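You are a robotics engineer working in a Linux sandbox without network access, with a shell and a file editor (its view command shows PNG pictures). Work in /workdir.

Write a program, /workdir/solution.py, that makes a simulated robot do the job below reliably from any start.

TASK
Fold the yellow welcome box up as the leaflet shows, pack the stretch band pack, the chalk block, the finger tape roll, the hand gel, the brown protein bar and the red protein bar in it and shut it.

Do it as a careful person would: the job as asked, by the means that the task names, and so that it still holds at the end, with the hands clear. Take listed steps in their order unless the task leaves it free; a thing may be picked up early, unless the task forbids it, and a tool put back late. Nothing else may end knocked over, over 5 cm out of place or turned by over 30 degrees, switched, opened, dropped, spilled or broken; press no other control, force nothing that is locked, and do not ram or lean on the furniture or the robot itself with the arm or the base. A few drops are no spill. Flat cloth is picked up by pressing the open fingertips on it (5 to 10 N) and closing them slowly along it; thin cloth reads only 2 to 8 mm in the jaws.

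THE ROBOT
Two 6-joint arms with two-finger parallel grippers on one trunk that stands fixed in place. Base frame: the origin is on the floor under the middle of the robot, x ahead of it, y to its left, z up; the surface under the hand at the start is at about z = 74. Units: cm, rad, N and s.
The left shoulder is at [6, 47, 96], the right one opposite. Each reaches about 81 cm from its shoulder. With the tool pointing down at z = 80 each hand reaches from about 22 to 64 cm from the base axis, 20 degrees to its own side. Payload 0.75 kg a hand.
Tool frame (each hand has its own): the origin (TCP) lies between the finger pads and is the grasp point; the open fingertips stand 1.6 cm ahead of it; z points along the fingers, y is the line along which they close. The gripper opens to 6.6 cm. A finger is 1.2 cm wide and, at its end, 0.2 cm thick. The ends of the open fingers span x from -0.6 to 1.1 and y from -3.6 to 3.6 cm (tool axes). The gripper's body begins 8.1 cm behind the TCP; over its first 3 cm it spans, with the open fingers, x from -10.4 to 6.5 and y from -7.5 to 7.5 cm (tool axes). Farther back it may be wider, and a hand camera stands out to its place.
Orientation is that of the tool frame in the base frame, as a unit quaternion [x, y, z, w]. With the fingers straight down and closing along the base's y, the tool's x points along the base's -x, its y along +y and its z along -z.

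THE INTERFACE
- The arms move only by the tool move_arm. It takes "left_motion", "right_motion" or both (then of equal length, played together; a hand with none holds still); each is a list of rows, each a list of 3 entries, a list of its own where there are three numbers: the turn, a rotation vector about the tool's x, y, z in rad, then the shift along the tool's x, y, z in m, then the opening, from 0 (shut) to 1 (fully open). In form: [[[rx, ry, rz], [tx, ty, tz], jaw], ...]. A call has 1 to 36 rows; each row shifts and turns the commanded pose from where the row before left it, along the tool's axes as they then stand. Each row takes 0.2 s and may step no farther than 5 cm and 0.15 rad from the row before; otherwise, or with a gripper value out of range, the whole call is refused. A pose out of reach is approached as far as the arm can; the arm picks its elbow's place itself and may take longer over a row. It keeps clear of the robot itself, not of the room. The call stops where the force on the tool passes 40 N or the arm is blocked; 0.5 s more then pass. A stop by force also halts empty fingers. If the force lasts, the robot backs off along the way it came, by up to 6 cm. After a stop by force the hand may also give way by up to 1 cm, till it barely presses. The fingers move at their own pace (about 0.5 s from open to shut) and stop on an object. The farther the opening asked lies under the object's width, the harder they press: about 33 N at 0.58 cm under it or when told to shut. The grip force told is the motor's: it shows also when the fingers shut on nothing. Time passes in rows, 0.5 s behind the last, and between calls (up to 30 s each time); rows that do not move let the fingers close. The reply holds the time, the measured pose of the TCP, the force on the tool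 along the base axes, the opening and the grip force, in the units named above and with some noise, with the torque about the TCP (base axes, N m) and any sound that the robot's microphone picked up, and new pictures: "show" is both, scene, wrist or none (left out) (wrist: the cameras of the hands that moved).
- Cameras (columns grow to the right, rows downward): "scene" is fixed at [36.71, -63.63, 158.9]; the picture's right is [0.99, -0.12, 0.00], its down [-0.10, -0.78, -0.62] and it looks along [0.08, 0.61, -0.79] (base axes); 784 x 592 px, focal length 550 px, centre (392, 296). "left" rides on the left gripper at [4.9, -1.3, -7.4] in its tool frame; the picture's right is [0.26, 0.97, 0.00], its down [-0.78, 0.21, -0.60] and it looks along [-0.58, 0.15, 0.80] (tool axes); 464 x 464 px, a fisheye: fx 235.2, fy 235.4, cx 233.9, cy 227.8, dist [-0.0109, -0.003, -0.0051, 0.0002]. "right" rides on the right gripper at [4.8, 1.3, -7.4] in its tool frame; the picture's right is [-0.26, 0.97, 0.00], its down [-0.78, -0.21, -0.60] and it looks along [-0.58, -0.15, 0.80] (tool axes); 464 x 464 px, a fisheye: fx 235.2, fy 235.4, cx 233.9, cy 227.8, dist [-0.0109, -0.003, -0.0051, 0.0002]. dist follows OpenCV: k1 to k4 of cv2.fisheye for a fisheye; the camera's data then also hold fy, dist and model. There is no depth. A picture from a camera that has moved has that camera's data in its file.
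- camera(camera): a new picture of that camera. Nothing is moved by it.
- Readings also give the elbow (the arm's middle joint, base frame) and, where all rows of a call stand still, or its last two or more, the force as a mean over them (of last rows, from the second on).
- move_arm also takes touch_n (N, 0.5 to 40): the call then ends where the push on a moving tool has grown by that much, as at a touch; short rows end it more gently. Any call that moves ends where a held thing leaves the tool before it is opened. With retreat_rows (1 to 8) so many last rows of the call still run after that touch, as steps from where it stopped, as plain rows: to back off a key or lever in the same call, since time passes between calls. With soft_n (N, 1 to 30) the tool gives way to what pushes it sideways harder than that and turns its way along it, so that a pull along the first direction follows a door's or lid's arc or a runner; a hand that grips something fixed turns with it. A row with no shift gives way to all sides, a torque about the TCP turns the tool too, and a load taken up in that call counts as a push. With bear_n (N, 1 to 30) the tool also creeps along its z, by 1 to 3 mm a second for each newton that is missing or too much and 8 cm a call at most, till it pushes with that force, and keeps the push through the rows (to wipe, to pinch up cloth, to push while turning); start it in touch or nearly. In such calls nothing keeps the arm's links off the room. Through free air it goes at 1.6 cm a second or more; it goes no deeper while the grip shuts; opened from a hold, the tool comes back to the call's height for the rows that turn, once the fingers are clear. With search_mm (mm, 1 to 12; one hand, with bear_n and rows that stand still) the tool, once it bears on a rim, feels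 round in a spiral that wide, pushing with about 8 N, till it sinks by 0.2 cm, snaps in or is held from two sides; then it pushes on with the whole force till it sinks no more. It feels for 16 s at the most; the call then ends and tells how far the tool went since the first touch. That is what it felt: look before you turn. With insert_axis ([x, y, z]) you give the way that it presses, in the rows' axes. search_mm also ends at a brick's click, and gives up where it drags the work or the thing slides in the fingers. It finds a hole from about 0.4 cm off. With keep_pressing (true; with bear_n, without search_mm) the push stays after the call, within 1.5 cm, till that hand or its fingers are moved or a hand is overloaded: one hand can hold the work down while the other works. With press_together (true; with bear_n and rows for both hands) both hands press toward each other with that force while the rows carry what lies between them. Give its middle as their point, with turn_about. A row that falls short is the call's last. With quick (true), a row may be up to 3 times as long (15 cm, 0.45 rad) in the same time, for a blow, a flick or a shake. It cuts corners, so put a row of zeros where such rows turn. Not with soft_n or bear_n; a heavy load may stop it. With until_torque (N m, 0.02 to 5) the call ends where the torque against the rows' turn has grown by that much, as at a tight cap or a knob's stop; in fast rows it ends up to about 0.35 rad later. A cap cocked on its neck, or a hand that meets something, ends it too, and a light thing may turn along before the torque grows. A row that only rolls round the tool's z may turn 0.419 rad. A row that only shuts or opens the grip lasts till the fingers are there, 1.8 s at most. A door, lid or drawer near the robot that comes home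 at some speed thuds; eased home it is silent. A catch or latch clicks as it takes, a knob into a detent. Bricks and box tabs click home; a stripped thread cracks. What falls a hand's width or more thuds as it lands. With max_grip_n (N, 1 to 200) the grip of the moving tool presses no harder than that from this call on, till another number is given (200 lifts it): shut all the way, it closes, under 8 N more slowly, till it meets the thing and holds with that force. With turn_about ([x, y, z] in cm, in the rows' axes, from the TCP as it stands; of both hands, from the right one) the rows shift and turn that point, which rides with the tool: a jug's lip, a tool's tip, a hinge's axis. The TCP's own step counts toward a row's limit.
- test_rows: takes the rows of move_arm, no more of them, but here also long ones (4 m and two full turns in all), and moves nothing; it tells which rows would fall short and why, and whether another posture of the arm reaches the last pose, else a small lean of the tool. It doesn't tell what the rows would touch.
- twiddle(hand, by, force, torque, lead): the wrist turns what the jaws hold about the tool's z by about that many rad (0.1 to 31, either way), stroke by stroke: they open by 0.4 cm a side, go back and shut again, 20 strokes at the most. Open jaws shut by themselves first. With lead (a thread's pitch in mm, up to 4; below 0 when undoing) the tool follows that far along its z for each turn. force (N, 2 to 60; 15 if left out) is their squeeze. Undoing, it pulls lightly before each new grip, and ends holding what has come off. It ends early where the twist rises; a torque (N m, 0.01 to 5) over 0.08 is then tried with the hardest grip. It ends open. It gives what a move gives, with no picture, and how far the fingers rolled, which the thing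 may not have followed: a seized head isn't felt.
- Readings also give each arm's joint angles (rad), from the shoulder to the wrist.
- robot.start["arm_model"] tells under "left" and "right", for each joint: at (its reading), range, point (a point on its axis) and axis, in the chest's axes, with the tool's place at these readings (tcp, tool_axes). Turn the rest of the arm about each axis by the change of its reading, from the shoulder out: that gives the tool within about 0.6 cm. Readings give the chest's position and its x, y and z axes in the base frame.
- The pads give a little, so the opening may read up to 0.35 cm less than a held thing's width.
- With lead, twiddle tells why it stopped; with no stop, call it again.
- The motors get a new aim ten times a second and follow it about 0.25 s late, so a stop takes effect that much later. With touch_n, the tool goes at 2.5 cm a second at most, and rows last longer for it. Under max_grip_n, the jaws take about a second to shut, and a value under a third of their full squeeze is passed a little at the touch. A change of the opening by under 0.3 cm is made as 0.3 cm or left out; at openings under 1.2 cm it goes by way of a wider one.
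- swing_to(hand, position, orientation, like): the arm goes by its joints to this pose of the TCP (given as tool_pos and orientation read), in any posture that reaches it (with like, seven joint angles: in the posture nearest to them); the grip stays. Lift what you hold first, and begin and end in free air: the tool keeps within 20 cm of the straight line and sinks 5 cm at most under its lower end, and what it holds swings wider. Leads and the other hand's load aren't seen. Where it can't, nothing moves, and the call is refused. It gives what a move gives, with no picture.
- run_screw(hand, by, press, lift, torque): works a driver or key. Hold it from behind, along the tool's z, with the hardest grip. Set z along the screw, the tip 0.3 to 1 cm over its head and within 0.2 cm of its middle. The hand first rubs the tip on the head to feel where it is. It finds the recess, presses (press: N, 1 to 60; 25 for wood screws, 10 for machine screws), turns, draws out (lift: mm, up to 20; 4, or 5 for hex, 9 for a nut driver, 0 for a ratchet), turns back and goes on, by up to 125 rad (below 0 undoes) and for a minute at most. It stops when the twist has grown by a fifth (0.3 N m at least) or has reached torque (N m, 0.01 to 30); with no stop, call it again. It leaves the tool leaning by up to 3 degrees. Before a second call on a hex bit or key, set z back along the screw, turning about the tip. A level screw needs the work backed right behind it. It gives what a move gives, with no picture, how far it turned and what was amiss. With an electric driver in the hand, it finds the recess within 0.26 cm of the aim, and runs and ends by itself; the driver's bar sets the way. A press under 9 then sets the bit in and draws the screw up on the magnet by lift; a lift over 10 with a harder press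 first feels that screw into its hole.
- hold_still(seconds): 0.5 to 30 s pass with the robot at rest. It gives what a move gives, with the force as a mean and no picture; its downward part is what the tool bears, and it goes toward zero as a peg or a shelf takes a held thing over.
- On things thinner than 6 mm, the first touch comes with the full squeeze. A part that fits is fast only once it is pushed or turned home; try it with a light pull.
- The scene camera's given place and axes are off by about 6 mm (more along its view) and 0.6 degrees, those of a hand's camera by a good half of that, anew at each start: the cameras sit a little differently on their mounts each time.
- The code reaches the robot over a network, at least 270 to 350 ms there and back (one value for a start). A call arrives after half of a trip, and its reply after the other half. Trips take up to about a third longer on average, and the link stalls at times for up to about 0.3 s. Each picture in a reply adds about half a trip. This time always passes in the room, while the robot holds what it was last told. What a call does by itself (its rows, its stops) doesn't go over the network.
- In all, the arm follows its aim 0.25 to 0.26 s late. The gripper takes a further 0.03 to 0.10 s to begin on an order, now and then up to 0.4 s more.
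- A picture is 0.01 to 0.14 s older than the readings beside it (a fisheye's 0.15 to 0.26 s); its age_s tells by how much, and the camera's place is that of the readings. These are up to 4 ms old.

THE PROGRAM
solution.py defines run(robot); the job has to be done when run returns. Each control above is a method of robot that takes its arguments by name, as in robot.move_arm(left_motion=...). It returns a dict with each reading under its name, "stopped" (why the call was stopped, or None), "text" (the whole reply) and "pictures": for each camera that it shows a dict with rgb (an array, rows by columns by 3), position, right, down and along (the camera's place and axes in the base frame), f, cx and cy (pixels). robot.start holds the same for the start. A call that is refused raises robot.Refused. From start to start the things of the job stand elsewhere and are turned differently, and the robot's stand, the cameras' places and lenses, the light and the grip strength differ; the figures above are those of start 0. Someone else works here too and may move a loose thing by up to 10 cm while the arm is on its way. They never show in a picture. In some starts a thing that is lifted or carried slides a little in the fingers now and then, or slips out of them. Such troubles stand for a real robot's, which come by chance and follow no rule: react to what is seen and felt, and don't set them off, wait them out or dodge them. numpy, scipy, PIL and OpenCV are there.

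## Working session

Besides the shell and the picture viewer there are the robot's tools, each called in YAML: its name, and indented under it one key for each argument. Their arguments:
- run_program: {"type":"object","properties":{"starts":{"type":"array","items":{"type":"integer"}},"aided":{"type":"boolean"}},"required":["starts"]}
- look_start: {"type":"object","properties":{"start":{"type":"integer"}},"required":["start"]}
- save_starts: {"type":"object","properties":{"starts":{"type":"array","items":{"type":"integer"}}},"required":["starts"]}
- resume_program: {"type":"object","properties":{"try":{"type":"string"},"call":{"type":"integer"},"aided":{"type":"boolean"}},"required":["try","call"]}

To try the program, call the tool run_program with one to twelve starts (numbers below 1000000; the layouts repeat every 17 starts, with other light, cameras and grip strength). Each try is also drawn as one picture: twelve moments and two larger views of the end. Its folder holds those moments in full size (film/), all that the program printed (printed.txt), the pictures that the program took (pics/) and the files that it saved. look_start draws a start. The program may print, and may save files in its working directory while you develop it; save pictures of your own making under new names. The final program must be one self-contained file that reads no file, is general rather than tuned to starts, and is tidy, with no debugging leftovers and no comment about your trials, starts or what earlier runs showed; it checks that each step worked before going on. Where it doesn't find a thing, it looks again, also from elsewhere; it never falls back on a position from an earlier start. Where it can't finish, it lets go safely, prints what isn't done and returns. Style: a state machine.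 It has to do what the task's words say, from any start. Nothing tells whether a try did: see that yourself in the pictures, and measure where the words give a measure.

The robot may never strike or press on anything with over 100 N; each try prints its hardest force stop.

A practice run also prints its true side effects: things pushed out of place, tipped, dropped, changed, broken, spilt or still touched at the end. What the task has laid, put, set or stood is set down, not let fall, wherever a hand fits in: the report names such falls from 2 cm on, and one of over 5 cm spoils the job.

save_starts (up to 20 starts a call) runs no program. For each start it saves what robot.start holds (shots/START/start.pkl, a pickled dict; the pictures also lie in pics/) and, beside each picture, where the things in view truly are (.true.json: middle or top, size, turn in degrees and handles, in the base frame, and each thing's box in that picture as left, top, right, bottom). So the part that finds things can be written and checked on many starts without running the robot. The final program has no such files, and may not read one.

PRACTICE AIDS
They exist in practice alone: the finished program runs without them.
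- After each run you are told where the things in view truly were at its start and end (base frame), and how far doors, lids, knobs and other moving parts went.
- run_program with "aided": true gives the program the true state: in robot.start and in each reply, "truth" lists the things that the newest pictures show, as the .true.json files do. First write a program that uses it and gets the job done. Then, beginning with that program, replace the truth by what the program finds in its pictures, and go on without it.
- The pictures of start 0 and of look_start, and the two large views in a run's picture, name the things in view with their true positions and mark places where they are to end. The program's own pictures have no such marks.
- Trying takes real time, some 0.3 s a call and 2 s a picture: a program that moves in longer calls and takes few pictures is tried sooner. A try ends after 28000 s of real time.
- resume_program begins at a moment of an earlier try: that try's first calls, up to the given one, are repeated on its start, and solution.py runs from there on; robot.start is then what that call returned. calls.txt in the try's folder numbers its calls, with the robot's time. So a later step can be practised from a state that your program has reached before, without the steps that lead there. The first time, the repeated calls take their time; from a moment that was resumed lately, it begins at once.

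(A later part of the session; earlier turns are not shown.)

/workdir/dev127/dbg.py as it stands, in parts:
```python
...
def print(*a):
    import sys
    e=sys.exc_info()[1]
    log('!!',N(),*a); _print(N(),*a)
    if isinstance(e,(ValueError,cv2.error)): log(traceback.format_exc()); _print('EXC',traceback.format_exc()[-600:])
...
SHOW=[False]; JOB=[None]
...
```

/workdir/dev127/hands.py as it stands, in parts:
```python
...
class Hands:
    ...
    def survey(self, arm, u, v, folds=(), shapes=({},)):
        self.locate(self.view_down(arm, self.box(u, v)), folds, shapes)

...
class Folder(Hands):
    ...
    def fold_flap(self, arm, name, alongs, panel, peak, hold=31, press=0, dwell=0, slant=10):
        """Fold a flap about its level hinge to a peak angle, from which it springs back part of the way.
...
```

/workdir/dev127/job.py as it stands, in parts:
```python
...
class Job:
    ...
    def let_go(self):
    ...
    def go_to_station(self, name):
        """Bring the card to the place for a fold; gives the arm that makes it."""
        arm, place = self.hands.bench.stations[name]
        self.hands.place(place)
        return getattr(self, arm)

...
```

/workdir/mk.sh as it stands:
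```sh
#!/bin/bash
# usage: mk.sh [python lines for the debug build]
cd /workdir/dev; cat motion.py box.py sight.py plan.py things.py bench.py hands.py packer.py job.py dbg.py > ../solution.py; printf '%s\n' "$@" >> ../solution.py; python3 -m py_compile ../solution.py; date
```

```bash
cd /workdir && sed -n 1,440p dev/hands.py
```

```text
DIG, THRUST = 10.0, 11.0
ROLLED = ('front', 'rim', 'inner')
ROLLED_UP = dict.fromkeys(ROLLED + ('near side', 'far side', 'near front ear', 'far front ear'), 90.0)
SPRUNG_OPEN = {**ROLLED_UP, 'front': 50.0, 'rim': 42.0, 'inner': 62.0}
HALF_ROLLED = {**SPRUNG_OPEN, 'inner': 18.0}
FINGER_BALL_COUNT = 2 * len(FINGER_BALLS)


class Hands:
    """Both hands and what they know of the box: getting about, looking, sliding the card and holding it down."""

    def __init__(self, robot):
        self.rig = Rig(robot)
        self.left, self.right = self.rig.arms
        self.box = flat_box(*WORK_AREA, 0)
        self.holder = self.placed = None
        self.ease = 0.0
        self.take_bench(SQUARE)

    def take_bench(self, bench):
        self.bench = self.left.bench = self.right.bench = bench

    def other(self, arm):
        return self.right if arm is self.left else self.left

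    def nearer(self, point):
        """The arm for work at a point; the left one, on the box's open side, gets the middle."""
        return self.left if point[1] > -7 else self.right

    def move(self, ways, **options):
        if not self.rig.move(ways, **options):
            raise Setback('an arm was stopped')

    def go(self, arm, *way, **options):
        self.move({arm: way}, **options)

    def note_folds(self, folds):
        self.box = self.box.folded(folds)

    def lift(self, arm):
        if arm is self.holder:
            self.holder = None
        self.rig.go(arm, Pose(), above(Pose(*arm.aim, arm.jaw), self.box))
        if arm.lost or np.linalg.norm(arm.p - arm.aim[1]) > 2.5:
            self.rig.swing(arm, arm.R, arm.p + UP * 1.5)

    def travel(self, arm, pose):
        """Go to a pose over the top of everything; the other hand makes room if it is in the way."""
        if arm.lost or arm is self.holder:
            self.lift(arm)
        way, other = way_over(arm, Pose(*arm.aim, arm.jaw), pose, self.box), self.other(arm)
        if gap_to_hand(balls(arm, way[1:]), other) < 0.7:
            self.park(other)
        self.go(arm, *way, turn=0.14)
        if np.linalg.norm(arm.p - pose.p) > 1.6:
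            arm.lost = True
            raise Setback(f'the {arm.name} hand is not where it was sent')

    def park(self, arm):
        p = np.array([33, self.bench.packing_place[1] + (28.5 if arm is self.left else -35.5), TABLE + 20])
        if np.linalg.norm(arm.aim[1] - p) > 1:
            self.travel(arm, Pose(tool_axes(-UP, x=-level(p - arm.kin.shoulder)), p, FULL_OPENING))

    def park_both(self):
        for arm in self.rig.arms:
            self.park(arm)

    def wide_views(self):
        """The fixed camera's picture, another with the hands out of its way, and then one from each hand."""
        for _ in range(2):
            yield View(self.rig.robot.camera(camera='scene')['pictures']['scene'])
            self.park_both()
        for arm, aside in zip(self.rig.arms, (8, -12)):
            yield self.view_down(arm, Bench.MIDDLE - U * 10 + V * aside, 22)

    def seek_blank(self):
        box = next(filter(None, map(find_flat_box, self.wide_views())), None)
        if box is None:
            raise Setback('the blank is not to be seen')
        self.box = box

    def sight_blank(self, arm):
        """Fits of the flat blank in pictures from several postures, for the calibration."""
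        self.park(self.other(arm))
        side, shots, mounts = np.sign(arm.kin.shoulder[1]), [], []
        middle = next((v for v in range(-6, 12) if self.box(0, v)[0] > STAND_FRONT + 14), 12)
        for (u, v, z), lean, bank, roll in (((0, 5, 15), 10, 0, 0), ((-8, 2, 11), 0, 15, 60),
                                            ((6, 8, 12), 30, -15, -50), ((8, -6, 11), 35, 10, 30)):
            p = self.box(u, middle + v * side, z)
            away = level(p - arm.kin.shoulder)
            R = spin(away, bank * side) @ tool_axes(leaning(away, lean), x=-away) @ spin(UP, roll * side)
            beyond = 2.5 - reach_left(arm, Pose(R, p))
            self.travel(arm, Pose(R, p - away * max(beyond, 0), FULL_OPENING))
            picture = self.rig.picture(arm)
            shots.append((View(picture), arm.told[0], arm.q_now))
            mounts.append(find_mount(picture, arm))
        arm.camera_shift = np.median([mount for mount in mounts if mount is not None] or [np.zeros(3)], 0)
        sightings = []
        for view, R, q in shots:
            view.eye = view.eye + R @ arm.camera_shift
            starts = [self.box, *self.box.around(), search_box(view, self.box, 4.5, 5)]
            seen, agreement, covariance = max((fit_outline(view, start, LOOSE) for start in starts), key=lambda fit: fit[1])
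            if agreement > 0.8:
                sightings.append((arm, q, seen, covariance))
        if len(sightings) < 3:
            raise Setback(f'the {arm.name} camera does not find the blank')
        arm.table_tint = table_tint([view for view, _, _ in shots], self.box)
        return sightings

    def calibrate(self):
        for arm in self.rig.arms:
            arm.offset, arm.camera_turn = np.zeros(6), np.eye(3)
            arm.read(self.rig.reply)
            arm.rebase()
        self.box = calibrate(self.rig.arms, self.sight_blank(self.left) + self.sight_blank(self.right), self.box)
        for arm in self.rig.arms:
            arm.read(self.rig.reply)
            arm.rebase()

    def view(self, arm):
        return arm.view(self.rig.picture(arm))

    def view_down(self, arm, point, height=13):
        """A picture from over a point of the table."""
        away = level(point - arm.kin.shoulder)

        def poses(lean, back):
            return [Pose(tool_axes(leaning(away, lean), x=-away), point + UP * height + away * (4 - back), FULL_OPENING)]
        options = product(range(10, 31, 5), range(0, 17, 4))
        option = choose(lambda lean, back: lean / 100 + back / 10, candidates(arm, options, poses, self.box))
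        self.travel(arm, poses(*option)[0])
        return self.view(arm)

    def locate(self, view, folds=(), shapes=({},)):
        """Bring the box's place and these folds up to date from a picture; tells how far the box has moved.

        Where the box may have one of several shapes, the one that fits best is taken."""
        def fitted(box):
            slack = {name: 4 for name, angle in box.folds.items() if abs(angle) > 3}
            if 3 < box.folds['front'] < 80:
                slack.update(front=10, inner=15)
            bent, agreement, _ = fit_outline(view, box, slack=slack | dict.fromkeys(folds, 25))
            for name in folds:
                box = box.folded({name: measure_fold(view, bent.folded({name: box.folds[name]}), name)})
                bent = bent.folded({name: box.folds[name]})
            if folds:
                bent, agreement, _ = fit_outline(view, bent, reaches=(10, 7, 5, 4), slack=slack | dict.fromkeys(folds, 4))
            return agreement, flat_box(*bent.p[:2], bent.yaw, box.folds)

        def rating(fit):
            return fit[0] - np.linalg.norm(fit[1].p - self.box.p) / 20
        agreement, box = max((fitted(self.box.folded(shape)) for shape in shapes), key=rating)
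        if agreement < 0.75:
            found = [search_box(view, self.box.folded(shape), 12, 30) for shape in shapes]
            better, elsewhere = max(map(fitted, found), key=rating)
            if better < 0.85:
                better, elsewhere = max((better, elsewhere), *map(fitted, elsewhere.around()), key=rating)
            if better > agreement + 0.15:
                agreement, box = better, elsewhere
        if agreement < 0.45:
            raise Setback('the box is not seen as expected')
        moved = max(np.linalg.norm(box(u, v) - self.box(u, v)) for u, v in product((-10, 10), (-8, 8)))
        self.box = box
        return moved

    def survey(self, arm, u, v, folds=(), shapes=({},)):
        self.locate(self.view_down(arm, self.box(u, v)), folds, shapes)

    def confirm(self, arm):
        """A last look before the hand goes to work."""
        if self.locate(self.view(arm)) > 2.0:
            raise Setback('the box has moved')

    def pressing(self, arm, point, lean, roll, bank=0.0, force=0.0):
        away = level(point - arm.kin.shoulder)
        R = spin(away, bank) @ tool_axes(leaning(away, lean), x=-away) @ spin(UP, roll)
        return touching(R, point, force=-UP * force)

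    def drag(self, goal, spots, traction):
        """Slide the card to a goal with fingertips on it, at spots {arm: (u, v)}.

        It follows only a share {arm: traction} of a finger's way, so the fingers go farther. Gives the shares found."""
        start = self.box
        turn = (goal.yaw - start.yaw + 180) % 360 - 180
        ways, tracks = {}, {}
        for arm, spot in spots.items():
            shift = goal(*spot) - start(*spot)
            slip = unit(shift) * min(np.linalg.norm(shift) * (1 / traction[arm] - 1) + 0.15, 6.0)
            tracks[arm] = track = [flat_box(*(start.p + (goal.p - start.p) * t)[:2], start.yaw + turn * t)(*spot, CARD)
                                   + slip * (t - 0.5) for t in np.linspace(0, 1, 9)]

            def poses(lean, roll, k=0):
                return [self.pressing(arm, track[k], lean, roll)]
            option = choose(lambda lean, roll: lean / 200 - min(0, margins(arm, poses(lean, roll, -1), goal).min() - 1),
                            candidates(arm, product(range(10, 41, 5), (-30, 0, 30)), poses, start))
            first = poses(*option)[0]
            ways[arm] = [first] + [touching(first.R, point - UP * 0.1, force=unit(shift) * 4.5 * (k > 0) - UP * 9)
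                                   for k, point in enumerate(track)]
        for arm, way in ways.items():
            self.travel(arm, above(way[0], start))
        watcher = list(spots)[-1]
        self.confirm(watcher)
        self.move({arm: [raised(way[0], 1.0)] for arm, way in ways.items()})
        self.move({arm: way[:2] for arm, way in ways.items()}, step=0.6)
        self.move({arm: [pose._replace(p=pose.p + UP * np.clip(arm.p[2] - way[0].p[2], -0.3, 0.3)) for pose in way[2:]]
                   for arm, way in ways.items()}, step=2.0)
        self.box = goal
        lifted = {arm: raised(Pose(arm.aim[0], arm.p, 0.0), 1.0) for arm in ways}
        self.move({arm: [pose, above(pose, self.box)] for arm, pose in lifted.items()})
        self.survey(watcher, 0, -14 if watcher is self.right else 0)

        def share(arm):
            stroke, followed = tracks[arm][-1] - tracks[arm][0], self.box(*spots[arm]) - start(*spots[arm])
            return np.clip((followed @ stroke + 3 * traction[arm]) / (stroke @ stroke + 3), 0.4, 1)
        return {arm: share(arm) for arm in spots}

    def straddle(self, arm, wall, height, goals=()):
        """Set the open jaws astride a wall; gives their poses for when the box is at some goals."""
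        spot = (0, 8.3, height) if wall == 'front' else (10.5, 3, height)

        def poses(lean):
            R = self.box.R.T @ Hinge(self.box, wall).tool(arm, 0, lean)[0]
            return [with_tip_at(box.R @ R, 3.4, 0, box(*spot)) for box in (self.box, *goals)]
        option = choose(lambda lean: lean / 20, candidates(arm, product(range(0, 36, 5)), poses, self.box, skip=PANELS))
        other = self.other(arm)
        if other is self.holder or gap_to_hand(balls(arm, poses(*option)), other) < 2.0:
            self.park(other)
        self.travel(arm, above(poses(*option)[0], self.box))
        self.confirm(arm)
        start, *ends = poses(*option)
        self.go(arm, above(start, self.box))
        self.rig.settle(arm)
        self.go(arm, start, step=1.5)
        return ends

    def haul(self, goal):
        """Slide the box to a goal, held by its front wall or, where that is out of reach, by its far side."""
        goals = [goal]
        if self.bench.turning_place and abs(goal.yaw - self.box.yaw) > 50:
            goals.insert(0, flat_box(*self.bench.turning_place))
        try:
            arm, way, thinnest = self.left, self.straddle(self.left, 'front', 3.8, goals), 0.55
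        except OutOfReach:
            arm, way, thinnest = self.right, self.straddle(self.right, 'far side', 3.8, goals), 0.1
        self.go(arm, Pose(jaw=0.0), rest=3, max_grip_n=20)
        if arm.opening < thinnest:
            raise Setback('the jaws miss the wall')
        self.go(arm, *[pose._replace(jaw=0.0) for pose in way], step=1.2, turn=0.05, rest=1)
        self.box = goal
        self.go(arm, Pose(jaw=3.4), rest=2, max_grip_n=200)
        self.lift(arm)
        self.survey(arm, 0, 2)

    def lies_near(self, place, slack):
        return np.linalg.norm(self.box.p[:2] - place[:2]) < slack and abs(self.box.yaw - place[2]) < 2.5 * slack

    def pull(self, goal):
        """Slide the card toward a goal with one fingertip on its floor, which does not set its heading."""
        spot = (0, -5) if self.box(0, -5)[0] > STAND_FRONT + 8 else (0, 5)
        arm = min(self.rig.arms, key=lambda arm: apart(self.box(*spot), arm.kin.shoulder))
        self.park(self.other(arm))
        self.drag(flat_box(*goal.p[:2], self.box.yaw, goal.folds), {arm: spot}, {arm: 0.97})

    def place(self, place):
        """Bring the card to a place (x, y, yaw) on the table, unless it lies there."""
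        spots = dict(zip(self.rig.arms, self.bench.drag_spots))
        if self.box.folds['front'] > 10:
            spots[self.left] = (0, -5 * (self.box.folds['rim'] > 25))
        traction = None
        for slack in (1.8 if place == self.placed else 1.0, 0.9, 1.0, 1.2, 1.5):
            goal = flat_box(*place, self.box.folds)
            turning = abs(self.box.yaw - goal.yaw) * 0.3 / max(apart(self.box.p, goal.p), 1)
            if self.lies_near(place, slack):
                break
            if self.box.folds['inner'] > 80:
                self.haul(goal)
                continue
            try:
                traction = self.drag(goal, spots, traction or dict.fromkeys(spots, np.interp(turning, (0, 1), (0.97, 0.68))))
            except OutOfReach:
                self.pull(goal)
        if not self.lies_near(place, 2.0):
            raise Setback('the card does not slide to its place')
        self.placed = place

    def set_to_work(self, arm, options, poses, skip, dislike, panel, unease, force, later=None):
        """Bring a hand over the start of its work; the other presses a flat panel down where unease(point) is least."""
        other, force = self.other(arm), force - self.ease
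        corners = PANELS[panel].outline
        spots = product(*[np.linspace(low + 1.9, high - 1.9, 8) for low, high in zip(corners.min(0), corners.max(0))])
        points = list(filter(self.bench.bears, (self.box(*spot, CARD) for spot in spots)))
        works = candidates(arm, options, lambda *option: poses(*option, count=6), self.box, skip=skip)
        works = sorted((work for work in works if work.spare > TOO_TIGHT),
                       key=lambda work: dislike(*work.option) - min(work.spare, ENOUGH))[:24]
        uneases = {(work.option, k): unease(point, *work.option) for work in works for k, point in enumerate(points)}
        likely = sorted(range(len(points)), key=lambda k: min((uneases[work.option, k] for work in works), default=0)
                        + max(0, np.linalg.norm((points[k] - other.kin.shoulder)[:2]) - 67) / 3)[:21]

        def hold(k, lean, roll, bank, push=0.0):
            return self.pressing(other, points[k] - UP * 0.1 * (push > 0), lean, roll, bank, push)

        def cost(*values):
            option, (k, lean, roll, bank) = values[:-4], values[-4:]
            return dislike(*option) + uneases[option, k] + lean / 200 + 0.5 * (lean > 40) + abs(roll) / 500 + abs(bank) / 100
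        holds = candidates(other, product(likely, range(10, 48, 6), range(-90, 91, 30), (-15, 0, 15)),
                           lambda *option: [hold(*option, force)], later or self.box)
        values = choose(cost, works, holds)
        option, grip = values[:-4], values[-4:]
        self.travel(arm, above(poses(*option, count=6)[0], self.box))
        self.travel(other, raised(hold(*grip), 0.8))
        pressed = self.rig.go(other, hold(*grip), hold(*grip, force - 9), step=0.5, rest=1)
        missing = np.clip(force - np.linalg.norm(other.force), -5, 10)
        if not (pressed and self.rig.go(other, hold(*grip, force - 9 + missing))):
            self.ease = min(self.ease + 2, 6)
            raise Setback('the holding hand was stopped')
        self.holder = other
        self.confirm(arm)
        return option


class Folder(Hands):
    """The folds."""

    def edge_pose(self, arm, hinge, along, tilt, lean, flip, angle, push=0.0, outside=0.0, down=0.0):
        """The outer fingertip against a flap's edge. It turns with the flap, for it slips off at a slant of 45 degrees."""
        R, outer = hinge.tool(arm, -min(tilt, 37 - angle), lean, flip)
        lift = hinge.radial(angle + 90) * hinge.torque(angle, 0) / hinge.width * (push > 0)
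        force = lift - hinge.radial(angle) * push - UP * down
        return touching(R, hinge.point(along, hinge.width + outside, angle, CARD / 2), FULL_OPENING, outer, force)

    def start_flap(self, arm, hinge, option, peak):
        """Raise a flat flap by friction, with a fingertip pushed hard against its edge, till the crease takes a set.

        Gives how far from its expected place the edge was felt."""
        def pose(*how):
            return self.edge_pose(arm, hinge, *option, *how)
        self.go(arm, raised(pose(0, 0, 1.0), 0.7))
        self.rig.settle(arm, 0.3, 1)
        self.go(arm, pose(0, 0, 1.0, 4), step=0.7, rest=1)
        arm.relieve(17)
        felt = UP * np.clip(arm.held_up, -0.5, 0.25)
        hinge.middle = hinge.middle + felt
        self.go(arm, pose(0, 5, -0.1, 1.5), step=0.6, rest=1)
        farther = hinge.out * np.clip((arm.p - pose(0).p) @ hinge.out, -0.4, 0.3)
        hinge.middle, felt = hinge.middle + farther, felt + farther
        holding = Pose(load=self.holder.load)
        bracing = Pose(load=holding.load + np.r_[hinge.out * THRUST * 0.3, 0, 0, 0])
        self.move({arm: [pose(0, 0, 0.5, 3), pose(0, 0, 0.5, DIG), pose(0, THRUST, 0, DIG)],
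                   self.holder: [holding] * 3 + [bracing]}, step=0.7)
        self.go(arm, *[pose(angle, THRUST) for angle in np.linspace(4, peak, 5)], step=1.2)
        self.move({arm: [pose(22, THRUST / 2), pose(12, 0, 1.2)], self.holder: [holding]}, step=0.8)
        return felt

    def sweep_poses(self, arm, name, peak, along, tilt, lean, flip, count):
        """Poses in which the outer finger's pad gets under a flap's raised edge and takes it over to a peak angle."""
        hinge, rest = Hinge(self.box, name), self.box.folds[name]
        R, outer = hinge.tool(arm, -tilt, lean, flip)
        flush = 88 - tilt
        first = min(hinge.width * np.sin(np.radians(min(rest, 90))), 1.7)
        poses = []
        for angle in np.linspace(rest, peak, count):
            depth = max(first, np.interp(angle, (30, flush), (0.0, 1.7)))
            tip = hinge.point(along, hinge.width, angle, CARD / 2) - hinge.radial(max(angle, flush)) * depth
            push = hinge.radial(angle + 90) * hinge.torque(angle, rest) / (hinge.width - depth * (angle > flush))
            thrust = -hinge.radial(angle) * np.interp(angle, (30, 60), (4, 0)) - UP * 3 * (tip[2] < TABLE + 0.3)
            poses.append(touching(R, tip, FULL_OPENING, outer, push + thrust))
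        return [Pose(R, poses[0].p + hinge.out * 1.2, FULL_OPENING, poses[0].load * [0, 0, 1, 0, 0, 0])] + poses

    def fold_flap(self, arm, name, alongs, panel, peak, hold=31, press=0, dwell=0, slant=10):
        """Fold a flap about its level hinge to a peak angle, from which it springs back part of the way.

        The front wall is started at its rim, where two creases share the bend."""
        flat = bool(self.box.folds[name] < 20)
        if flat:
            self.note_folds(dict.fromkeys(ROLLED if name == 'front' else [name], 0.0))
        hinge = Hinge(self.box, name)
        first_hinge, first_peak = (Hinge(self.box, 'rim'), 43) if name == 'front' else (Hinge(self.box, name), 36)

        def poses(*option, count):
            return self.sweep_poses(arm, name, peak, *option, count)

        def all_poses(*option, count):
            first, *rest = poses(*option, count=count)
            return [first] + [self.edge_pose(arm, first_hinge, *option, first_peak)] * flat + rest

        def dislike(along, tilt, lean, flip):
            return alongs.index(along) / 10 + abs(tilt - slant) / 20 + lean / 100 - flip / 10

        def unease(point, along, *_):
            edge, lift = hinge.point(along, hinge.width, 0), hinge.torque(90, 0) / hinge.width
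            centre = self.box.own((point * hold - edge * lift) / (hold - lift))
            tipping = (PANELS[panel].normals @ centre[:2] - PANELS[panel].offsets).max()
            return abs((point - edge) @ hinge.axis) / 12 + max(0, tipping + 0.7)
        option = self.set_to_work(arm, product(alongs, (slant, 15), range(0, 46, 5), (1, -1)), all_poses, carried_by(name),
                                  dislike, panel, unease, hold)
        felt = np.zeros(3)
        if flat:
            first_hinge = Hinge(self.box, 'rim' if name == 'front' else name)
            felt = self.start_flap(arm, first_hinge, option, first_peak)
            self.note_folds({name: np.degrees(0.9 / hinge.width)} | ({'inner': 18} if name == 'front' else {}))
        way = [pose._replace(p=pose.p + felt) for pose in poses(*option, count=15)]
        self.go(arm, way[0], step=1.5)
        arm.relieve(17)
        self.go(arm, *way[1:], step=0.8)
        if press:
            self.go(arm, Pose(load=arm.load * (1 + press / np.linalg.norm(arm.load[:3]))))
        if dwell:
            self.rig.wait(dwell)
        self.note_folds({name: max(self.box.folds[name], rest_after(peak))})
        self.go(arm, *[raised(pose, 0.3) for pose in poses(*option, count=5)[:0:-1]], step=1.5)
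        self.lift(arm)

    def ear_poses(self, name, angles, z, flip):
        """Poses in which the jaws hold an ear by its top edge as it goes round its upright hinge."""
        hinge = Hinge(self.box.folded({PANELS[name].parent: 88}), name)
        return [with_tip_at(tool_axes(z, y=hinge.radial(angle + 90) * flip), 0.0, 0, hinge.point(0, 3.6, angle) + UP * 1.1)
                for angle in angles]

    def turn_ear(self, arm, name, peak):
        rest = self.box.folds[name]
        away = Hinge(self.box, name).middle - arm.kin.shoulder

        def poses(lean, flip, count):
            splayed, *way = self.ear_poses(name, [rest, *np.linspace(max(rest, 0), peak, count)], leaning(away, lean), flip)
            return [way[0]._replace(p=splayed.p, jaw=4.5)] + way
        lean, flip = self.set_to_work(arm, product(range(0, 16, 5), (-1, 1)), poses, carried_by(PANELS[name].parent),
                                      lambda lean, flip: lean / 12, 'base',
                                      lambda point, *_: np.linalg.norm(point - self.box.p) / 20, 28)
        way = poses(lean, flip, count=13)
        self.go(arm, way[0], way[1]._replace(jaw=way[0].jaw), step=2)
        self.grip_card(arm, way[1], name)
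        self.go(arm, *way[2:], step=1.0)
        self.rig.wait(10)
        self.note_folds({name: rest_after(peak)})
        back = self.ear_poses(name, np.linspace(peak, rest_after(peak), 6), leaning(away, lean), flip)
        self.go(arm, *back, back[-1]._replace(jaw=3.0), rest=2, step=1.5, max_grip_n=200)
        self.lift(arm)
```

```bash
cd /workdir && sed -n 440,640p dev/hands.py; sed -n 1,230p dev/motion.py | sed -n '60,232p'
```

```text
    def grip_card(self, arm, pose, name):
        self.go(arm, pose, rest=3, max_grip_n=20)
        if not 0.1 < arm.opening < 0.8:
            raise Setback(f'the jaws miss the {name}')

    def roll_pose(self, arm, along, lean, total, thrust):
        """The inner finger stands the front wall up and rolls the inner wall over, the outer one behind the wall.

        It pushes close to the rim, so that the first of the rim's two creases takes its share of the bend."""
        front, rest = Hinge(self.box, 'front'), self.box.folds['front']
        wall = min(total, 90)
        box = self.box.folded({'front': wall, 'rim': min(total - wall, 90), 'inner': max(total - wall - 90, 0)})
        hinge, angle = Hinge(box, 'inner'), box.folds['inner']
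        R, outer = front.tool(arm, -np.interp(total, (120, 175), (32, 0)), lean)
        radius = np.interp(total, (50, 85, 130, 205, 243), (3.7, 0.3, 0.9, 0.9, 3.7))
        point, push = hinge.point(along, radius, angle, CARD / 2), hinge.radial(angle + 90)
        tip = tip_against(R, -outer, point, push, hinge.radial(angle), np.interp(total, (50, 80), (1.6, 0)))
        span = (front.middle - tip) @ front.out + np.interp(total, (170, 215), (1.3, 0.25))
        force = (-front.out * thrust * np.interp(total, (min(rest, 85), 91, 115), (0, 0.4, 1))
                 - UP * np.interp(total, (100, 130, 180, 205, 243), (0, 5, 10.5, 11.5, 8)))
        return with_tip_at(R, np.clip(span, 0, FULL_OPENING), -outer, tip, force)

    def stand_up_poses(self, arm, along, lean):
        """Poses in which the outer finger stands up a front wall that has been rolled once and has sprung open."""
        front, poses = Hinge(self.box, 'front'), []
        for angle, tilt, jaw in ((32, 45, 6.6), (50, 45, 6.6), (65, 40, 6.6), (80, 30, 6.0), (91, 25, 4.9), (91, 12, 4.7)):
            R, outer = front.tool(arm, -tilt, lean)
            push = front.radial(angle + 90) * 3 * (angle > 50)
            poses.append(with_tip_at(R, jaw, outer, front.point(along, 4.3, angle, 0.3), push))
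        return poses

    def roll_front(self, arm):
        """Roll the front wall over the ears till its tabs catch in their slots.

        A first, firm stroke gives the rim its set. That pushes the ears in, so the hand eases off before it goes on."""
        def poses(along, lean, count):
            if self.box.folds['inner'] > 45:
                return self.stand_up_poses(arm, along, lean)
            firm = [(total, 5) for total in np.linspace(self.box.folds['front'] - 8, 180, count)]
            eased = [(160, 0), (140, -1), (155, 0.4), (170, 0.4), (185, 0.4)]
            return [self.roll_pose(arm, along, lean, *how) for how in firm + eased]

        def unease(point, along, _):
            return np.abs((point - self.box(along, 0)) @ self.box.R) @ [1 / 8, 1 / 25, 0]
        option = self.set_to_work(arm, product((0, -2, 2), range(0, 21, 5)), poses, carried_by('front'),
                                  lambda along, lean: abs(along) / 10 + lean / 100, 'base', unease, 31)
        first, *way = poses(*option, count=20)
        self.go(arm, first)
        self.go(arm, *way, *[self.roll_pose(arm, *option, total, 0.4) for total in (197, 208)], step=0.9)
        if arm.held_up > 1.3:
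            raise Setback('the inner wall does not go down')
        self.lift(self.other(arm))
        self.rig.go(arm, *[self.roll_pose(arm, *option, total, 0) for total in (217, 225, 234, 243)], step=0.9)
        self.clamp_front(arm)

    def clamp_front(self, arm):
        """With the jaws astride the front wall: squeeze the inner wall upright, and let it slip down in an easing grip."""
        hinge = Hinge(self.box, 'front')
        self.note_folds(ROLLED_UP)
        for _ in range(8):
            arm.rebase()
            tip = arm.p + arm.R[:, 2] * 1.6
            p = arm.p + hinge.out * ((hinge.middle - tip) @ hinge.out - 0.33) + UP * (TABLE + 1.3 - tip[2])
            jaw = arm.opening + 0.35 * (arm.jaw == 0)
            self.rig.go(arm, Pose(p=p, jaw=jaw, load=np.r_[-UP * 12, 0, 0, 0]), rest=2, step=0.4)
            arm.rebase()
            self.rig.go(arm, Pose(jaw=0.0), rest=6, max_grip_n=200)
            if arm.opening < 1.0:
                break
        arm.rebase()
        for grip, push in ((15, 20), (9, 15), (6, 12)):
            self.rig.go(arm, Pose(load=np.r_[-UP * push, 0, 0, 0]), rest=4, max_grip_n=grip)
        self.rig.go(arm, Pose(), Pose(jaw=FULL_OPENING), rest=1, max_grip_n=200)
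        self.lift(arm)

    def clamp_again(self, arm):
        self.straddle(arm, 'front', 2.0)
        self.clamp_front(arm)

    def rim_pose(self, arm, force=0.0):
        """The pose in which the shut fingertips lie across the rim of the front wall."""
        away = 2 * level(self.box(0, 8) - arm.kin.shoulder) - self.box.R[:, 1] * np.sign(arm.kin.shoulder[1])
        R = tool_axes(leaning(away, 5), x=-away)
        return with_tip_at(R, 0.0, 0, self.box(0, 8.1, 5.85), leaning(away, 2.5) * force)

    def press_rim(self, arm):
        """Press on the rim, so that the tabs go home."""
        self.travel(arm, above(self.rim_pose(arm), self.box))
        self.confirm(arm)
        pose = self.rim_pose(arm)
        self.go(arm, raised(pose, 1.2))
        self.rig.settle(arm)
        self.rig.go(arm, pose, self.rim_pose(arm, 22), step=0.5, rest=3)
        self.rig.go(arm, pose, raised(pose, 3))
        self.lift(arm)

    def pinch_poses(self, arm, angles, along, lean):
        """Poses in which the jaws hold the tuck flap as the lid and back wall rise by these angles."""
        poses = []
        for angle in angles:
            lid = min(angle * 0.6, 17)
            box = self.box.folded({'back': angle - lid * 0.75, 'lid': lid})
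            R, _ = Hinge(box.folded({'back': 0}), 'lid').tool(arm, angle + box.folds['tuck'] - 90, lean)
            poses.append(with_tip_at(R, 0.0, 0, Hinge(box, 'tuck').point(along, 2.6, box.folds['tuck'])))
        return poses

    def lid_poses(self, arm, states):
        """Poses in which the shut fingers push on the lid's outside; a state is (back wall, lid, depth from its edge)."""
        away = level(level(self.box(0, -10) - arm.kin.shoulder) + self.box.R[:, 1])
        poses = []
        for back, lid, depth in states:
            R = tool_axes(leaning(away, np.interp(back + lid, (40, 120), (35, 46))), x=-away)
            hinge = Hinge(self.box.folded({'back': back}), 'lid')
            point, push = hinge.point(0, hinge.width - depth, lid, CARD / 2), hinge.radial(lid + 90)
            tips = [tip_against(R, finger, point, push, hinge.radial(lid), depth) for finger in (-1, 1)]
            poses.append(with_tip_at(R, 0.0, 0, min(tips, key=lambda tip: tip @ push), push))
        return poses

    def behind(self, pose, distance):
        return Pose(pose.R, pose.p - self.box.R[:, 1] * distance, pose.jaw)

    def raise_back(self, arm):
        """Lift the lid by its tuck flap till a finger fits under it, then push it on till the back wall stands."""
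        def pinch(along, lean, count):
            way = self.pinch_poses(arm, np.linspace(0, 64, count), along, lean)
            return [way[0]._replace(jaw=5.0)] + way
        option = self.set_to_work(arm, product((0, 3), range(0, 31, 10)), pinch, carried_by('back'),
                                  lambda along, lean: along / 10 + lean / 100, 'base',
                                  lambda point, *_: np.linalg.norm(point - self.box(0, 3)) / 8, 16,
                                  self.box.folded({'back': 90, 'lid': 22}))
        if self.box.folds['back'] < 12:
            way = pinch(*option, count=9)
            self.go(arm, way[0]._replace(p=way[0].p - way[0].R[:, 2] * 4), way[0], step=2)
            self.grip_card(arm, way[1], 'tuck flap')
            self.go(arm, *way[2:], step=1.5)
            self.go(arm, *way[8:3:-1], way[4]._replace(jaw=5.0), rest=2, max_grip_n=200)
            self.note_folds({'back': 18, 'lid': 0})
            self.lift(arm)
        way = self.lid_poses(arm, [(10, 0, 1), (20, 2, 1.5), (30, 5, 2.5), (45, 8, 3.5),
                                   (60, 10, 6), (75, 12, 8), (88, 13, 8), (90, 17, 8)])
        self.travel(arm, self.behind(way[0], 6))
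        self.go(arm, *way, step=1.5)
        self.rig.wait(3)
        self.note_folds({'back': 45, 'lid': 0})
        self.go(arm, *way[:1:-1], self.behind(way[2], 7), step=2.5)

    def brace_pose(self, end, height):
        """The pose in which the open fingertips touch the front (1) or back (-1) wall from outside."""
        outward = self.box.R[:, 1] * end
        R = tool_axes(leaning(-outward, 47), x=outward)
        return Pose(R, self.box(0, end * 8.8, height) - R @ np.array([-0.1, 0, 1.6]), FULL_OPENING)

    def corner_pose(self, lid, tuck, push=0.0, hover=0.0):
        """The pose in which one fingertip lies on the lid and the other on the tuck flap, astride their crease."""
        hinge = Hinge(self.box.folded({'back': 90, 'lid': lid}), 'tuck')
        upper, lower = hinge.point(0, -2.6, 0, CARD / 2 + hover), hinge.point(0, 2.6, tuck, CARD / 2)
        R = tool_axes(np.cross(unit(upper - lower), hinge.axis), x=-self.box.R[:, 0])
        force = hinge.radial(tuck + 90) * push + hinge.up * (hover < 0.5)
        return Pose(R, (upper + lower) / 2 - R @ lowest_corner(R), np.linalg.norm(upper - lower), np.r_[force, 0, 0, 0])

    def tuck_lid_in(self, front, rear):
        """One hand brings the lid over; the other takes its corner and leads the tuck flap in behind the front wall."""
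        self.travel(front, self.behind(raised(self.brace_pose(1, 3.2), 6), -2))
        self.confirm(front)
        brace = self.brace_pose(1, 3.2)
        self.go(front, self.behind(brace, -1), self.behind(brace, -0.1), step=1.5)
        low = min(self.box.folds['back'] - 10, 28)
        way = self.lid_poses(rear, [(low, 0, 2.5), (45, 8, 3.5), (60, 18, 5), (75, 28, 6),
                                    (86, 38, 7), (90, 48, 7), (90, 55, 8), (90, 61, 8)])
        self.travel(rear, self.behind(way[0], 6))
        self.note_folds({'back': 90, 'lid': 61})
        self.go(rear, *way, step=1.5)
        tuck = self.box.folds['tuck']
        corner = self.corner_pose(62, tuck, hover=0.8)
        self.go(front, *[self.behind(raised(pose, 3), -ahead) for pose, ahead in ((brace, 5), (corner, 9), (corner, 2))])
        self.go(front, corner, self.corner_pose(65, tuck + 4, 0.5, 0.3), step=1)
        brace = self.brace_pose(-1, 1.5)
        self.go(rear, self.behind(raised(way[-1], 2), 6), self.behind(raised(brace, 5), 5), self.behind(brace, 2))
        self.go(rear, brace, step=0.7)
        states = [(66, 90, 2.5), (67, 112, 5), (73, 112, 5), (79, 112, 5), (81, 85, 0)]
        way = [self.corner_pose(*state) for state in states]
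        self.go(front, *way, self.behind(raised(way[-1], 1), -2), self.behind(raised(way[-1], 5), -3), step=0.6)
        self.note_folds({'back': 88, 'lid': 83, 'tuck': 90})
        self.go(rear, self.behind(brace, 3), self.behind(raised(brace, 9), 7))

    def press_lid(self, arm):
        """Press the lid down with one finger till the other one rests on the front wall; tells whether it got there."""
        def pose(force=0.0):
            return touching(tool_axes(-UP, x=-self.box.R[:, 0]), self.box(0, 6.7, 5.8), 3.0, force=-UP * force)
        self.travel(arm, above(pose(), self.box))
        self.go(arm, raised(pose(), 2.6))
        self.go(arm, pose(), pose(8), step=0.6, rest=2)
        down = arm.held_up < 0.9
        self.note_folds({'back': 88, 'lid': 92})
        self.lift(arm)
        return down
    if x is None:
        x = np.cross(y, z)
    x = unit(x - z * np.dot(x, z))
    return np.stack([x, np.cross(z, x), z], 1)


Pose = namedtuple('Pose', 'R p jaw load', defaults=(None, None, None, np.zeros(6)))


def lowest_corner(R, y=0.0):
    """The lowest point of a fingertip's end, in the tool's axes."""
    return np.array([0.42 - 0.52 * np.clip(R[2, 0] / 0.1, -1, 1), y, 1.6])


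def touching(R, point, jaw=0.0, finger=0, force=(0, 0, 0)):
    """The pose in which a fingertip (-1, 1, or 0 for both) lies at a point and pushes with a force."""
    reach = R @ lowest_corner(R, finger * jaw / 2)
    return Pose(R, point - reach, jaw, np.r_[force, np.cross(reach, force)])


def raised(pose, height):
    return Pose(pose.R, pose.p + UP * height, pose.jaw)


def damped_step(J, error):
    return np.linalg.solve(J.T @ J + 0.1 * np.eye(6), J.T @ error)


class Kinematics:
    JOINTS = [0, 1, 3, 4, 5, 6]
    WEIGHT = np.array([1, 1, 1, 20, 20, 20.0])
    LEAST_ELBOW_BEND = 0.2

    def __init__(self, model, chest):
        j = self.JOINTS
        self.q0 = np.array(model['at'])[j]
        self.limits = np.array(model['range'])[j]
        self.limits[2, 0] = self.LEAST_ELBOW_BEND
        self.points = np.array(model['point'])[j] + chest
        self.axes = np.array([unit(a) for a in np.array(model['axis'])[j]])
        self.p0 = np.array(model['tcp']) + chest
        self.R0 = Rotation.from_matrix(np.array(model['tool_axes']).T).as_matrix()
        self.shoulder = self.points[1]

    def chain(self, q):
        R, t, axes, points = np.eye(3), np.zeros(3), [], []
        for a, c, dq in zip(self.axes, self.points, q - self.q0):
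            axes.append(R @ a)
            points.append(R @ c + t)
            r = rot(a * dq)
            t = R @ (c - r @ c) + t
            R = R @ r
        return R @ self.R0, R @ self.p0 + t, np.array(axes), np.array(points)

    def forward(self, q):
        return self.chain(q)[:2]

    def jacobian(self, q):
        _, p, axes, points = self.chain(q)
        return np.vstack([np.cross(axes, p - points).T, axes.T])

    def inverse(self, R, p, q):
        """Joint angles near q for a tool pose, and how far they miss it."""
        q = np.array(q, float)
        for _ in range(40):
            R1, p1, axes, points = self.chain(q)
            e = np.r_[p - p1, cv2.Rodrigues(R @ R1.T)[0].ravel()] * self.WEIGHT
            if np.linalg.norm(e) < 2e-3:
                break
            J = np.vstack([np.cross(axes, p1 - points).T, axes.T]) * self.WEIGHT[:, None]
            d = damped_step(J, e)
            at_limit = np.where(d < 0, q <= self.limits[:, 0], q >= self.limits[:, 1])
            if at_limit.any():
                d = damped_step(J * ~at_limit, e)
            q = np.clip(q + d * 0.4 / max(np.abs(d).max(), 0.4), *self.limits.T)
        return q, float(np.linalg.norm(e))

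    def solve(self, R, p):
        """Joint angles for a tool pose in the usual posture, elbow up and wrist bent down."""
        x, y, _ = p - R[:, 2] * 20 - self.shoulder
        return self.inverse(R, p, [np.arctan2(y, x) * self.axes[0, 2], 0.6, 1.0, 0.0, 1.3, 0.0])


class Arm:
    """One arm. Rows are planned in joint space, so that sag and friction lag can be made up for."""
    FRICTION = np.array([5.4, 12.5, 6.8, 2.5, 1.5, 4.0]) / 1000
    SAG = np.array([0.0, 22.0, 9.0, 0.0, 0.0, 0.0]) / 1000
    STIFFNESS = np.array([70, 285, 165, 40, 60, 15.0]) * 100

    def __init__(self, name, reading):
        self.name = name
        self.kin = Kinematics(reading['arm_model'][name], np.array(reading['chest position']))
        self.offset = np.zeros(6)
        self.camera_shift, self.camera_turn = np.zeros(3), np.eye(3)
        self.bench = self.table_tint = None
        self.read(reading)
        self.jaw = self.opening
        self.load = np.zeros(6)
        self.sense = np.zeros(6)
        self.bias = np.zeros(6)
        self.q = self.q_now
        self.aim = self.command = (self.R, self.p)
        self.lost = True

    def read(self, reading):
        n = self.name
        self.told = Rotation.from_quat(reading[n + '_orientation']).as_matrix(), np.array(reading[n + '_tool_pos'], float)
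        self.opening = reading[n + '_opening']
        self.force = np.array(reading.get(n + '_mean force', reading[n + '_wrist_force']), float)
        joints = np.array(reading[n + '_joint angles'])[Kinematics.JOINTS]
        self.q_now = self.kin.inverse(*self.told, joints)[0] + self.offset
        self.R, self.p = self.kin.forward(self.q_now)

    @property
    def held_up(self):
        """How far the tool is above where it was sent."""
        return self.p[2] - self.aim[1][2]

    def view(self, picture):
        """A picture of this arm's camera, put where the camera truly is."""
        view = View(picture, self.table_tint)
        R, p = self.told
        view.eye = self.p + self.R @ ((view.eye - p) @ R + self.camera_shift)
        view.R = self.R @ self.camera_turn @ R.T @ view.R
        return view

    def give(self, q, load):
        return self.kin.jacobian(q).T @ load / self.STIFFNESS

    def lead(self, q, p):
        """What has to be added to joint angles q for the arm to come to rest at them, bearing its load."""
        weight = np.ones(6)
        weight[1] = np.linalg.norm((p - self.kin.shoulder)[:2]) / 55
        return weight * (self.FRICTION * self.sense - self.SAG) + self.give(q, self.load) + self.bias - self.offset

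    def rebase(self):
        """Take the pose that is read as the one aimed at, with the command left as it is."""
        q_command = self.kin.inverse(*self.command, self.q_now)[0]
        self.bias += q_command - self.q_now - self.lead(self.q_now, self.p)
        self.q, self.aim = self.q_now, (self.R, self.p)

    def relieve(self, most):
        """From the next row on, press with no more than so many newtons where the tool now touches."""
        excess = max(np.linalg.norm(self.force) - most, 0)
        self.bias += self.give(self.q, np.r_[unit(self.force) * excess, 0, 0, 0])

    def rows(self, way, step, turn):
        """Rows that lead through poses; what a pose leaves open stays as it is."""
        out = []
        for R1, p1, jaw1, load1 in way:
            (R0, p0), jaw0, load0 = self.aim, self.jaw, self.load
            R1 = R0 if R1 is None else R1
            p1 = p0 if p1 is None else np.asarray(p1, float)
            jaw1 = jaw0 if jaw1 is None else jaw1
            w = rotvec(R0.T @ R1)
            n = 1 + int(np.linalg.norm([(p1 - p0) / step, w / turn, (load1 - load0)[:3] / 6], axis=1).max())
            for t in np.arange(1, n + 1) / n:
                R, p = R0 @ rot(w * t), p0 + (p1 - p0) * t
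                q = self.kin.inverse(R, p, self.q)[0]
                self.sense = np.clip(self.sense + (q - self.q) / 0.002, -1, 1)
                self.bias = self.bias * np.exp(-np.linalg.norm(p - self.aim[1]) / 10)
                self.q, self.aim = q, (R, p)
                self.jaw, self.load = jaw0 + (jaw1 - jaw0) * t, load0 + (load1 - load0) * t
                out += self.rows_to(*self.kin.forward(q + self.lead(q, p)))
        return out

    def rows_to(self, R, p):
        Rc, pc = self.command
        w = rotvec(Rc.T @ R)
        n = int(max(np.linalg.norm(p - pc) / 4.9, np.linalg.norm(w) / 0.145)) + 1
        out = []
```

```bash
cd /workdir && ls; ls runs | sed 's/_start.*//' | sort -un | tr '\n' ' '; grep -n "def measure_fold" -A32 dev/sight.py; sed -n 1,12p dev/job.py; cat lp.py st.sh sh.sh
```

```text
__pycache__
an1.py
an10.py
an11.py
an2.py
an3.py
an4.py
an5.py
an6.py
an7.py
an8.py
an9.py
crop.py
dev
dev111
dev122
dev127
dry.py
ed.py
ev.pkl
ev.py
evvar.py
f.txt
feas6.py
feas7.py
feas8.py
feas9.py
fin.sh
fmap.py
it0.py
lg.py
lib.py
lp.py
mk.sh
mkset.py
mont.py
mont2.py
n.txt
o0.txt
o1.txt
off.py
ov.py
pics
pk.sh
pn.py
rect.py
rl.sh
runs
sets
sh.sh
shots
sol_dbg.py
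solution.py
solution_111.py
solution_127.py
st.sh
start0
t1.py
t10.py
t11.py
t12.py
t2.py
t3.py
t4.py
t5.py
t6.py
t7.py
t8.py
t9.py
t_aside.py
t_cal.py
t_cal2.py
t_drag.py
t_drag2.py
t_fp.py
t_m.py
t_path.py
t_pick.py
t_see.py
t_six.py
t_way.py
tl.py
top2.py
topmap.py
unused.py
v
vl.py
002 003 004 005 006 007 008 009 010 011 012 013 014 015 016 017 018 019 020 021 022 023 024 025 026 027 028 029 030 031 032 033 034 035 036 037 038 039 040 041 042 043 044 045 046 047 048 049 050 051 052 053 054 055 056 057 058 059 060 061 062 063 064 065 066 067 068 069 070 071 072 073 074 075 076 077 078 079 080 081 082 083 084 085 086 087 088 089 090 091 092 093 094 095 096 097 098 099 100 101 102 103 104 105 106 107 108 109 110 111 112 113 114 115 116 117 118 119 120 121 122 123 124 125 126 127 128 155:def measure_fold(view, box, name):
156-    """The fold's angle that best explains the picture; where the picture cannot tell, the one nearest to the model's."""
157-    moving = carried_by(name)
158-    open_ground = view.card * (1 - silhouette(view, box, set(PANELS) - set(moving)))
159-    least, angles = min(box.folds[name], 0.0), box.folds[name] + np.arange(-120, 121, 1.5)
160-    angles = angles[(angles > least - 1.5) & (angles < 104)]
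161-    scores = [(open_ground * silhouette(view, box.folded({name: angle}), moving)).sum() for angle in angles]
162-    return max(least, angles[np.argmax(scores - 5 * np.abs(angles - box.folds[name]))])
163-
164-
165-def search_box(view, box, span, turn):
166-    """The place on the table, within span cm and turn degrees of the box's, that best explains the card in a view."""
167-    inside, outside = [], []
168-    for name, (R, t) in box.frames.items():
169-        points, normals, crease = (part[::4] for part in EDGES[name])
170-        if PANELS[name].width > 2:
171-            inside.append((points - normals * 1.1) @ R.T + t)
172-            outside.append((points + normals * 1.3)[~crease] @ R.T + t)
173-    inside, outside = np.vstack(inside), np.vstack(outside)
174-    bare = outside[~np.isfinite(box.depth(view.eye, outside - view.eye))]
175-    steps = np.arange(-span, span + 0.1, 1.5)
176-    shifts = np.stack(np.meshgrid(steps, steps, [0.0]), -1).reshape(-1, 1, 3)
177-    best, best_score = box, -np.inf
178-    for angle in np.arange(-turn, turn + 0.1, 5):
179-        score = np.zeros(len(shifts))
180-        for points, sign in ((inside, 1), (bare, -1)):
181-            pixels = view.project(box.p + (points - box.p) @ spin(UP, angle).T + shifts)
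182-            score += sign * ((view.sample(view.card, pixels) + 0.3) * view.shows(pixels)).mean(1)
183-        if score.max() > best_score:
184-            best, best_score = flat_box(*(box.p + shifts[np.argmax(score), 0])[:2], box.yaw + angle, box.folds), score.max()
185-    return best
186-
187-


TRIES, SETBACKS = 5, 25
EAR_SPLAY = -20.0


class Job:
    """The state machine: each state does one step, checks it, and gives the state that follows."""

    def __init__(self, robot):
        self.robot = robot
        self.hands = Packer(robot)
import pickle,sys,cv2,numpy as np
run=sys.argv[1]; L={r.get('n',0):r for r in pickle.load(open(f'runs/{run}/log.pkl','rb'))}
ims=[]
for a in sys.argv[2:]:
    n,c=a.split(':'); P=L[int(n)]['pictures']; c={'l':'left','r':'right','s':'scene'}[c]; im=P[c]['rgb'][...,::-1].copy()
    im=cv2.resize(im,None,fx=600/im.shape[0],fy=600/im.shape[0]); cv2.putText(im,a,(5,20),0,0.7,(255,255,255),2); ims.append(im)
rows=[np.hstack(ims[i:i+2]) if len(ims[i:i+2])==2 else np.hstack([ims[i],ims[i]*0]) for i in range(0,len(ims),2)]
w=max(r.shape[1] for r in rows); cv2.imwrite('v/a.png',np.vstack([np.pad(r,((0,0),(0,w-r.shape[1]),(0,0))) for r in rows]))
#!/bin/bash
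# one line per try: troubles and roll results
for d in runs/$1*; do python3 - "$d" <<'P'
import sys,re
d=sys.argv[1]; L=open(d+'/dbg.txt').read().split('\n'); out=[]; mark=''
for l in L:
    if 'MARK' in l: mark=l.split()[2]
    g=lambda k:(re.findall(r' %s=(-?\d+)'%k,l) or ['-'])[0]
    if ' V ' in l and mark=='raise_front' and "'front'" in l: out.append('s%s/%s'%(g('fs'),g('ns')))
    if ' V ' in l and mark.startswith('roll_front') and "'inner'" in l: out.append('f%s r%s i%s'%(g('front'),g('rim'),g('inner')))
    if 'heard' in l and 'click' in l: out.append('%dx click@%s'%(l.count('click'),mark[:4]))
    if l.startswith('!!') and 'packed and shut' not in l: out.append('['+l[3:75]+']')
print(d[5:],' '.join(out),re.findall(r't=\d+',' '.join(L))[-1])
P
done
#!/bin/bash
cut -c1-${3:-210} runs/$1*/dbg.txt | sed 's/ [fn][bf]e=[-0-9]*//g; s/ [fn]s=[0-9]*//g' | grep -v 'set_to_work [lr]' | head -${2:-40}
```

```bash
cd /workdir && grep -n "MARK" runs/127_start188/dbg.txt | head -20; grep -n " V " runs/127_start188/dbg.txt | sed -n 1,16p | cut -c1-230
cat > dev/y1.py <<'EOF'
RESUME=('127_start188','raise_front')
def SCRIPT(job):
    h=job.hands
    arm=job.go_to_station('far side')
    for name,u in (('far side',4),('near side',-4)):
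        arm=job.go_to_station(name)
        SHOW[0]='scene'
        try: h.fold_flap(arm,name,[3,5,0],'base',153,press=6,dwell=10)
        except Setback as e: print(e); job.let_go()
        h.survey(arm,u,0,[name])
        SHOW[0]=False
EOF
./mk.sh "$(cat dev/y1.py)"
```

```text
1:== MARK find_blank #0 t=0
2:== MARK calibrate #1 t=0
4:== MARK crease_sides #23 t=64
36:== MARK crease_sides2 #60 t=151
52:== MARK crease_sides3 #80 t=211
53:== MARK turn_ears #80 t=211
71:== MARK turn_ears2 #102 t=277
81:== MARK turn_ears3 #115 t=323
91:== MARK turn_ears4 #128 t=366
101:== MARK turn_ears5 #141 t=409
102:== MARK raise_front #141 t=409
117:== MARK roll_front #159 t=457
134:== MARK lock_front #182 t=520
140:== MARK crease_lid_flaps #190 t=533
163:== MARK crease_lid_flaps2 #219 t=596
178:== MARK crease_lid_flaps3 #238 t=648
201:== MARK crease_lid_flaps4 #272 t=739
202:== MARK raise_back #272 t=739
222:== MARK pack #303 t=823
235:== MARK pack2 #323 t=859
7:#26   V [39.81 -3.64] 11.3 q 0.97 {} T 39.5 -3.4 12/0 
12:#32   V [43.99 -5.86] -22.1 q 0.98 {} T 43.9 -5.6 -21/0 rim=1
15:#35   V [43.9  -5.96] -22.0 q 0.98 {} T 43.9 -5.6 -21/0 rim=1
20:#41   V [42.   -4.16] -17.8 q 0.98 {} T 41.9 -3.9 -17/0 rim=1
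24:#46   V [42.21 -3.75] -18.1 q 0.96 {} T 41.9 -4.0 -17/0 rim=1
35:#60   V [42.1  -4.21] -18.2 q 0.85 0.86 {'far side': 92} T 41.7 -4.0 -18/0 ffe=-17 fs=88
40:#66   V [41.88 -4.46] -18.9 q 0.98 {} T 41.8 -4.1 -18/0 fbe=-17 ffe=-17 fs=88
51:#80   V [42.11 -4.65] -18.5 q 0.94 0.91 {'near side': 95} T 41.9 -4.3 -18/0 fbe=-17 ffe=-17 fs=88 nbe=-29 ns=91
56:#84   V [42.13 -4.58] -18.6 q 0.9 {} T 42.0 -4.2 -18/0 ffe=-17 nfe=-29
61:#90   V [40.92 -4.53] 12.7 q 0.95 {} T 40.5 -4.4 14/0 fbe=-17 nfe=-29 ns=90
65:#95   V [40.55 -4.71] 13.5 q 0.94 {} T 40.5 -4.4 14/0 fbe=-17 fs=87 nfe=-29 ns=90
70:#102   V [40.61 -4.78] 13.2 q 0.93 0.93 {'far back ear': 88} T 40.5 -4.5 14/0 fbe=89 fs=89 nfe=-28 ns=90
75:#108   V [40.59 -4.96] 13.2 q 0.8 {} T 40.6 -4.6 14/0 ffe=-17 fs=89 nbe=-29 ns=90
80:#115   V [41.14 -4.72] 11.9 q 0.94 0.94 {'near back ear': 88} T 40.6 -4.6 14/0 ffe=-17 fs=89 nbe=90 ns=89
85:#121   V [40.53 -4.84] 13.1 q 0.97 {} T 40.6 -4.6 14/0 fbe=89 ffe=-17 fs=88 nbe=90 ns=89
90:#128   V [40.41 -4.84] 13.3 q 0.92 0.91 {'far front ear': 88} T 40.5 -4.6 14/0 fbe=89 ffe=89 fs=89 nbe=90 ns=89
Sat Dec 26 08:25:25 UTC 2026
```

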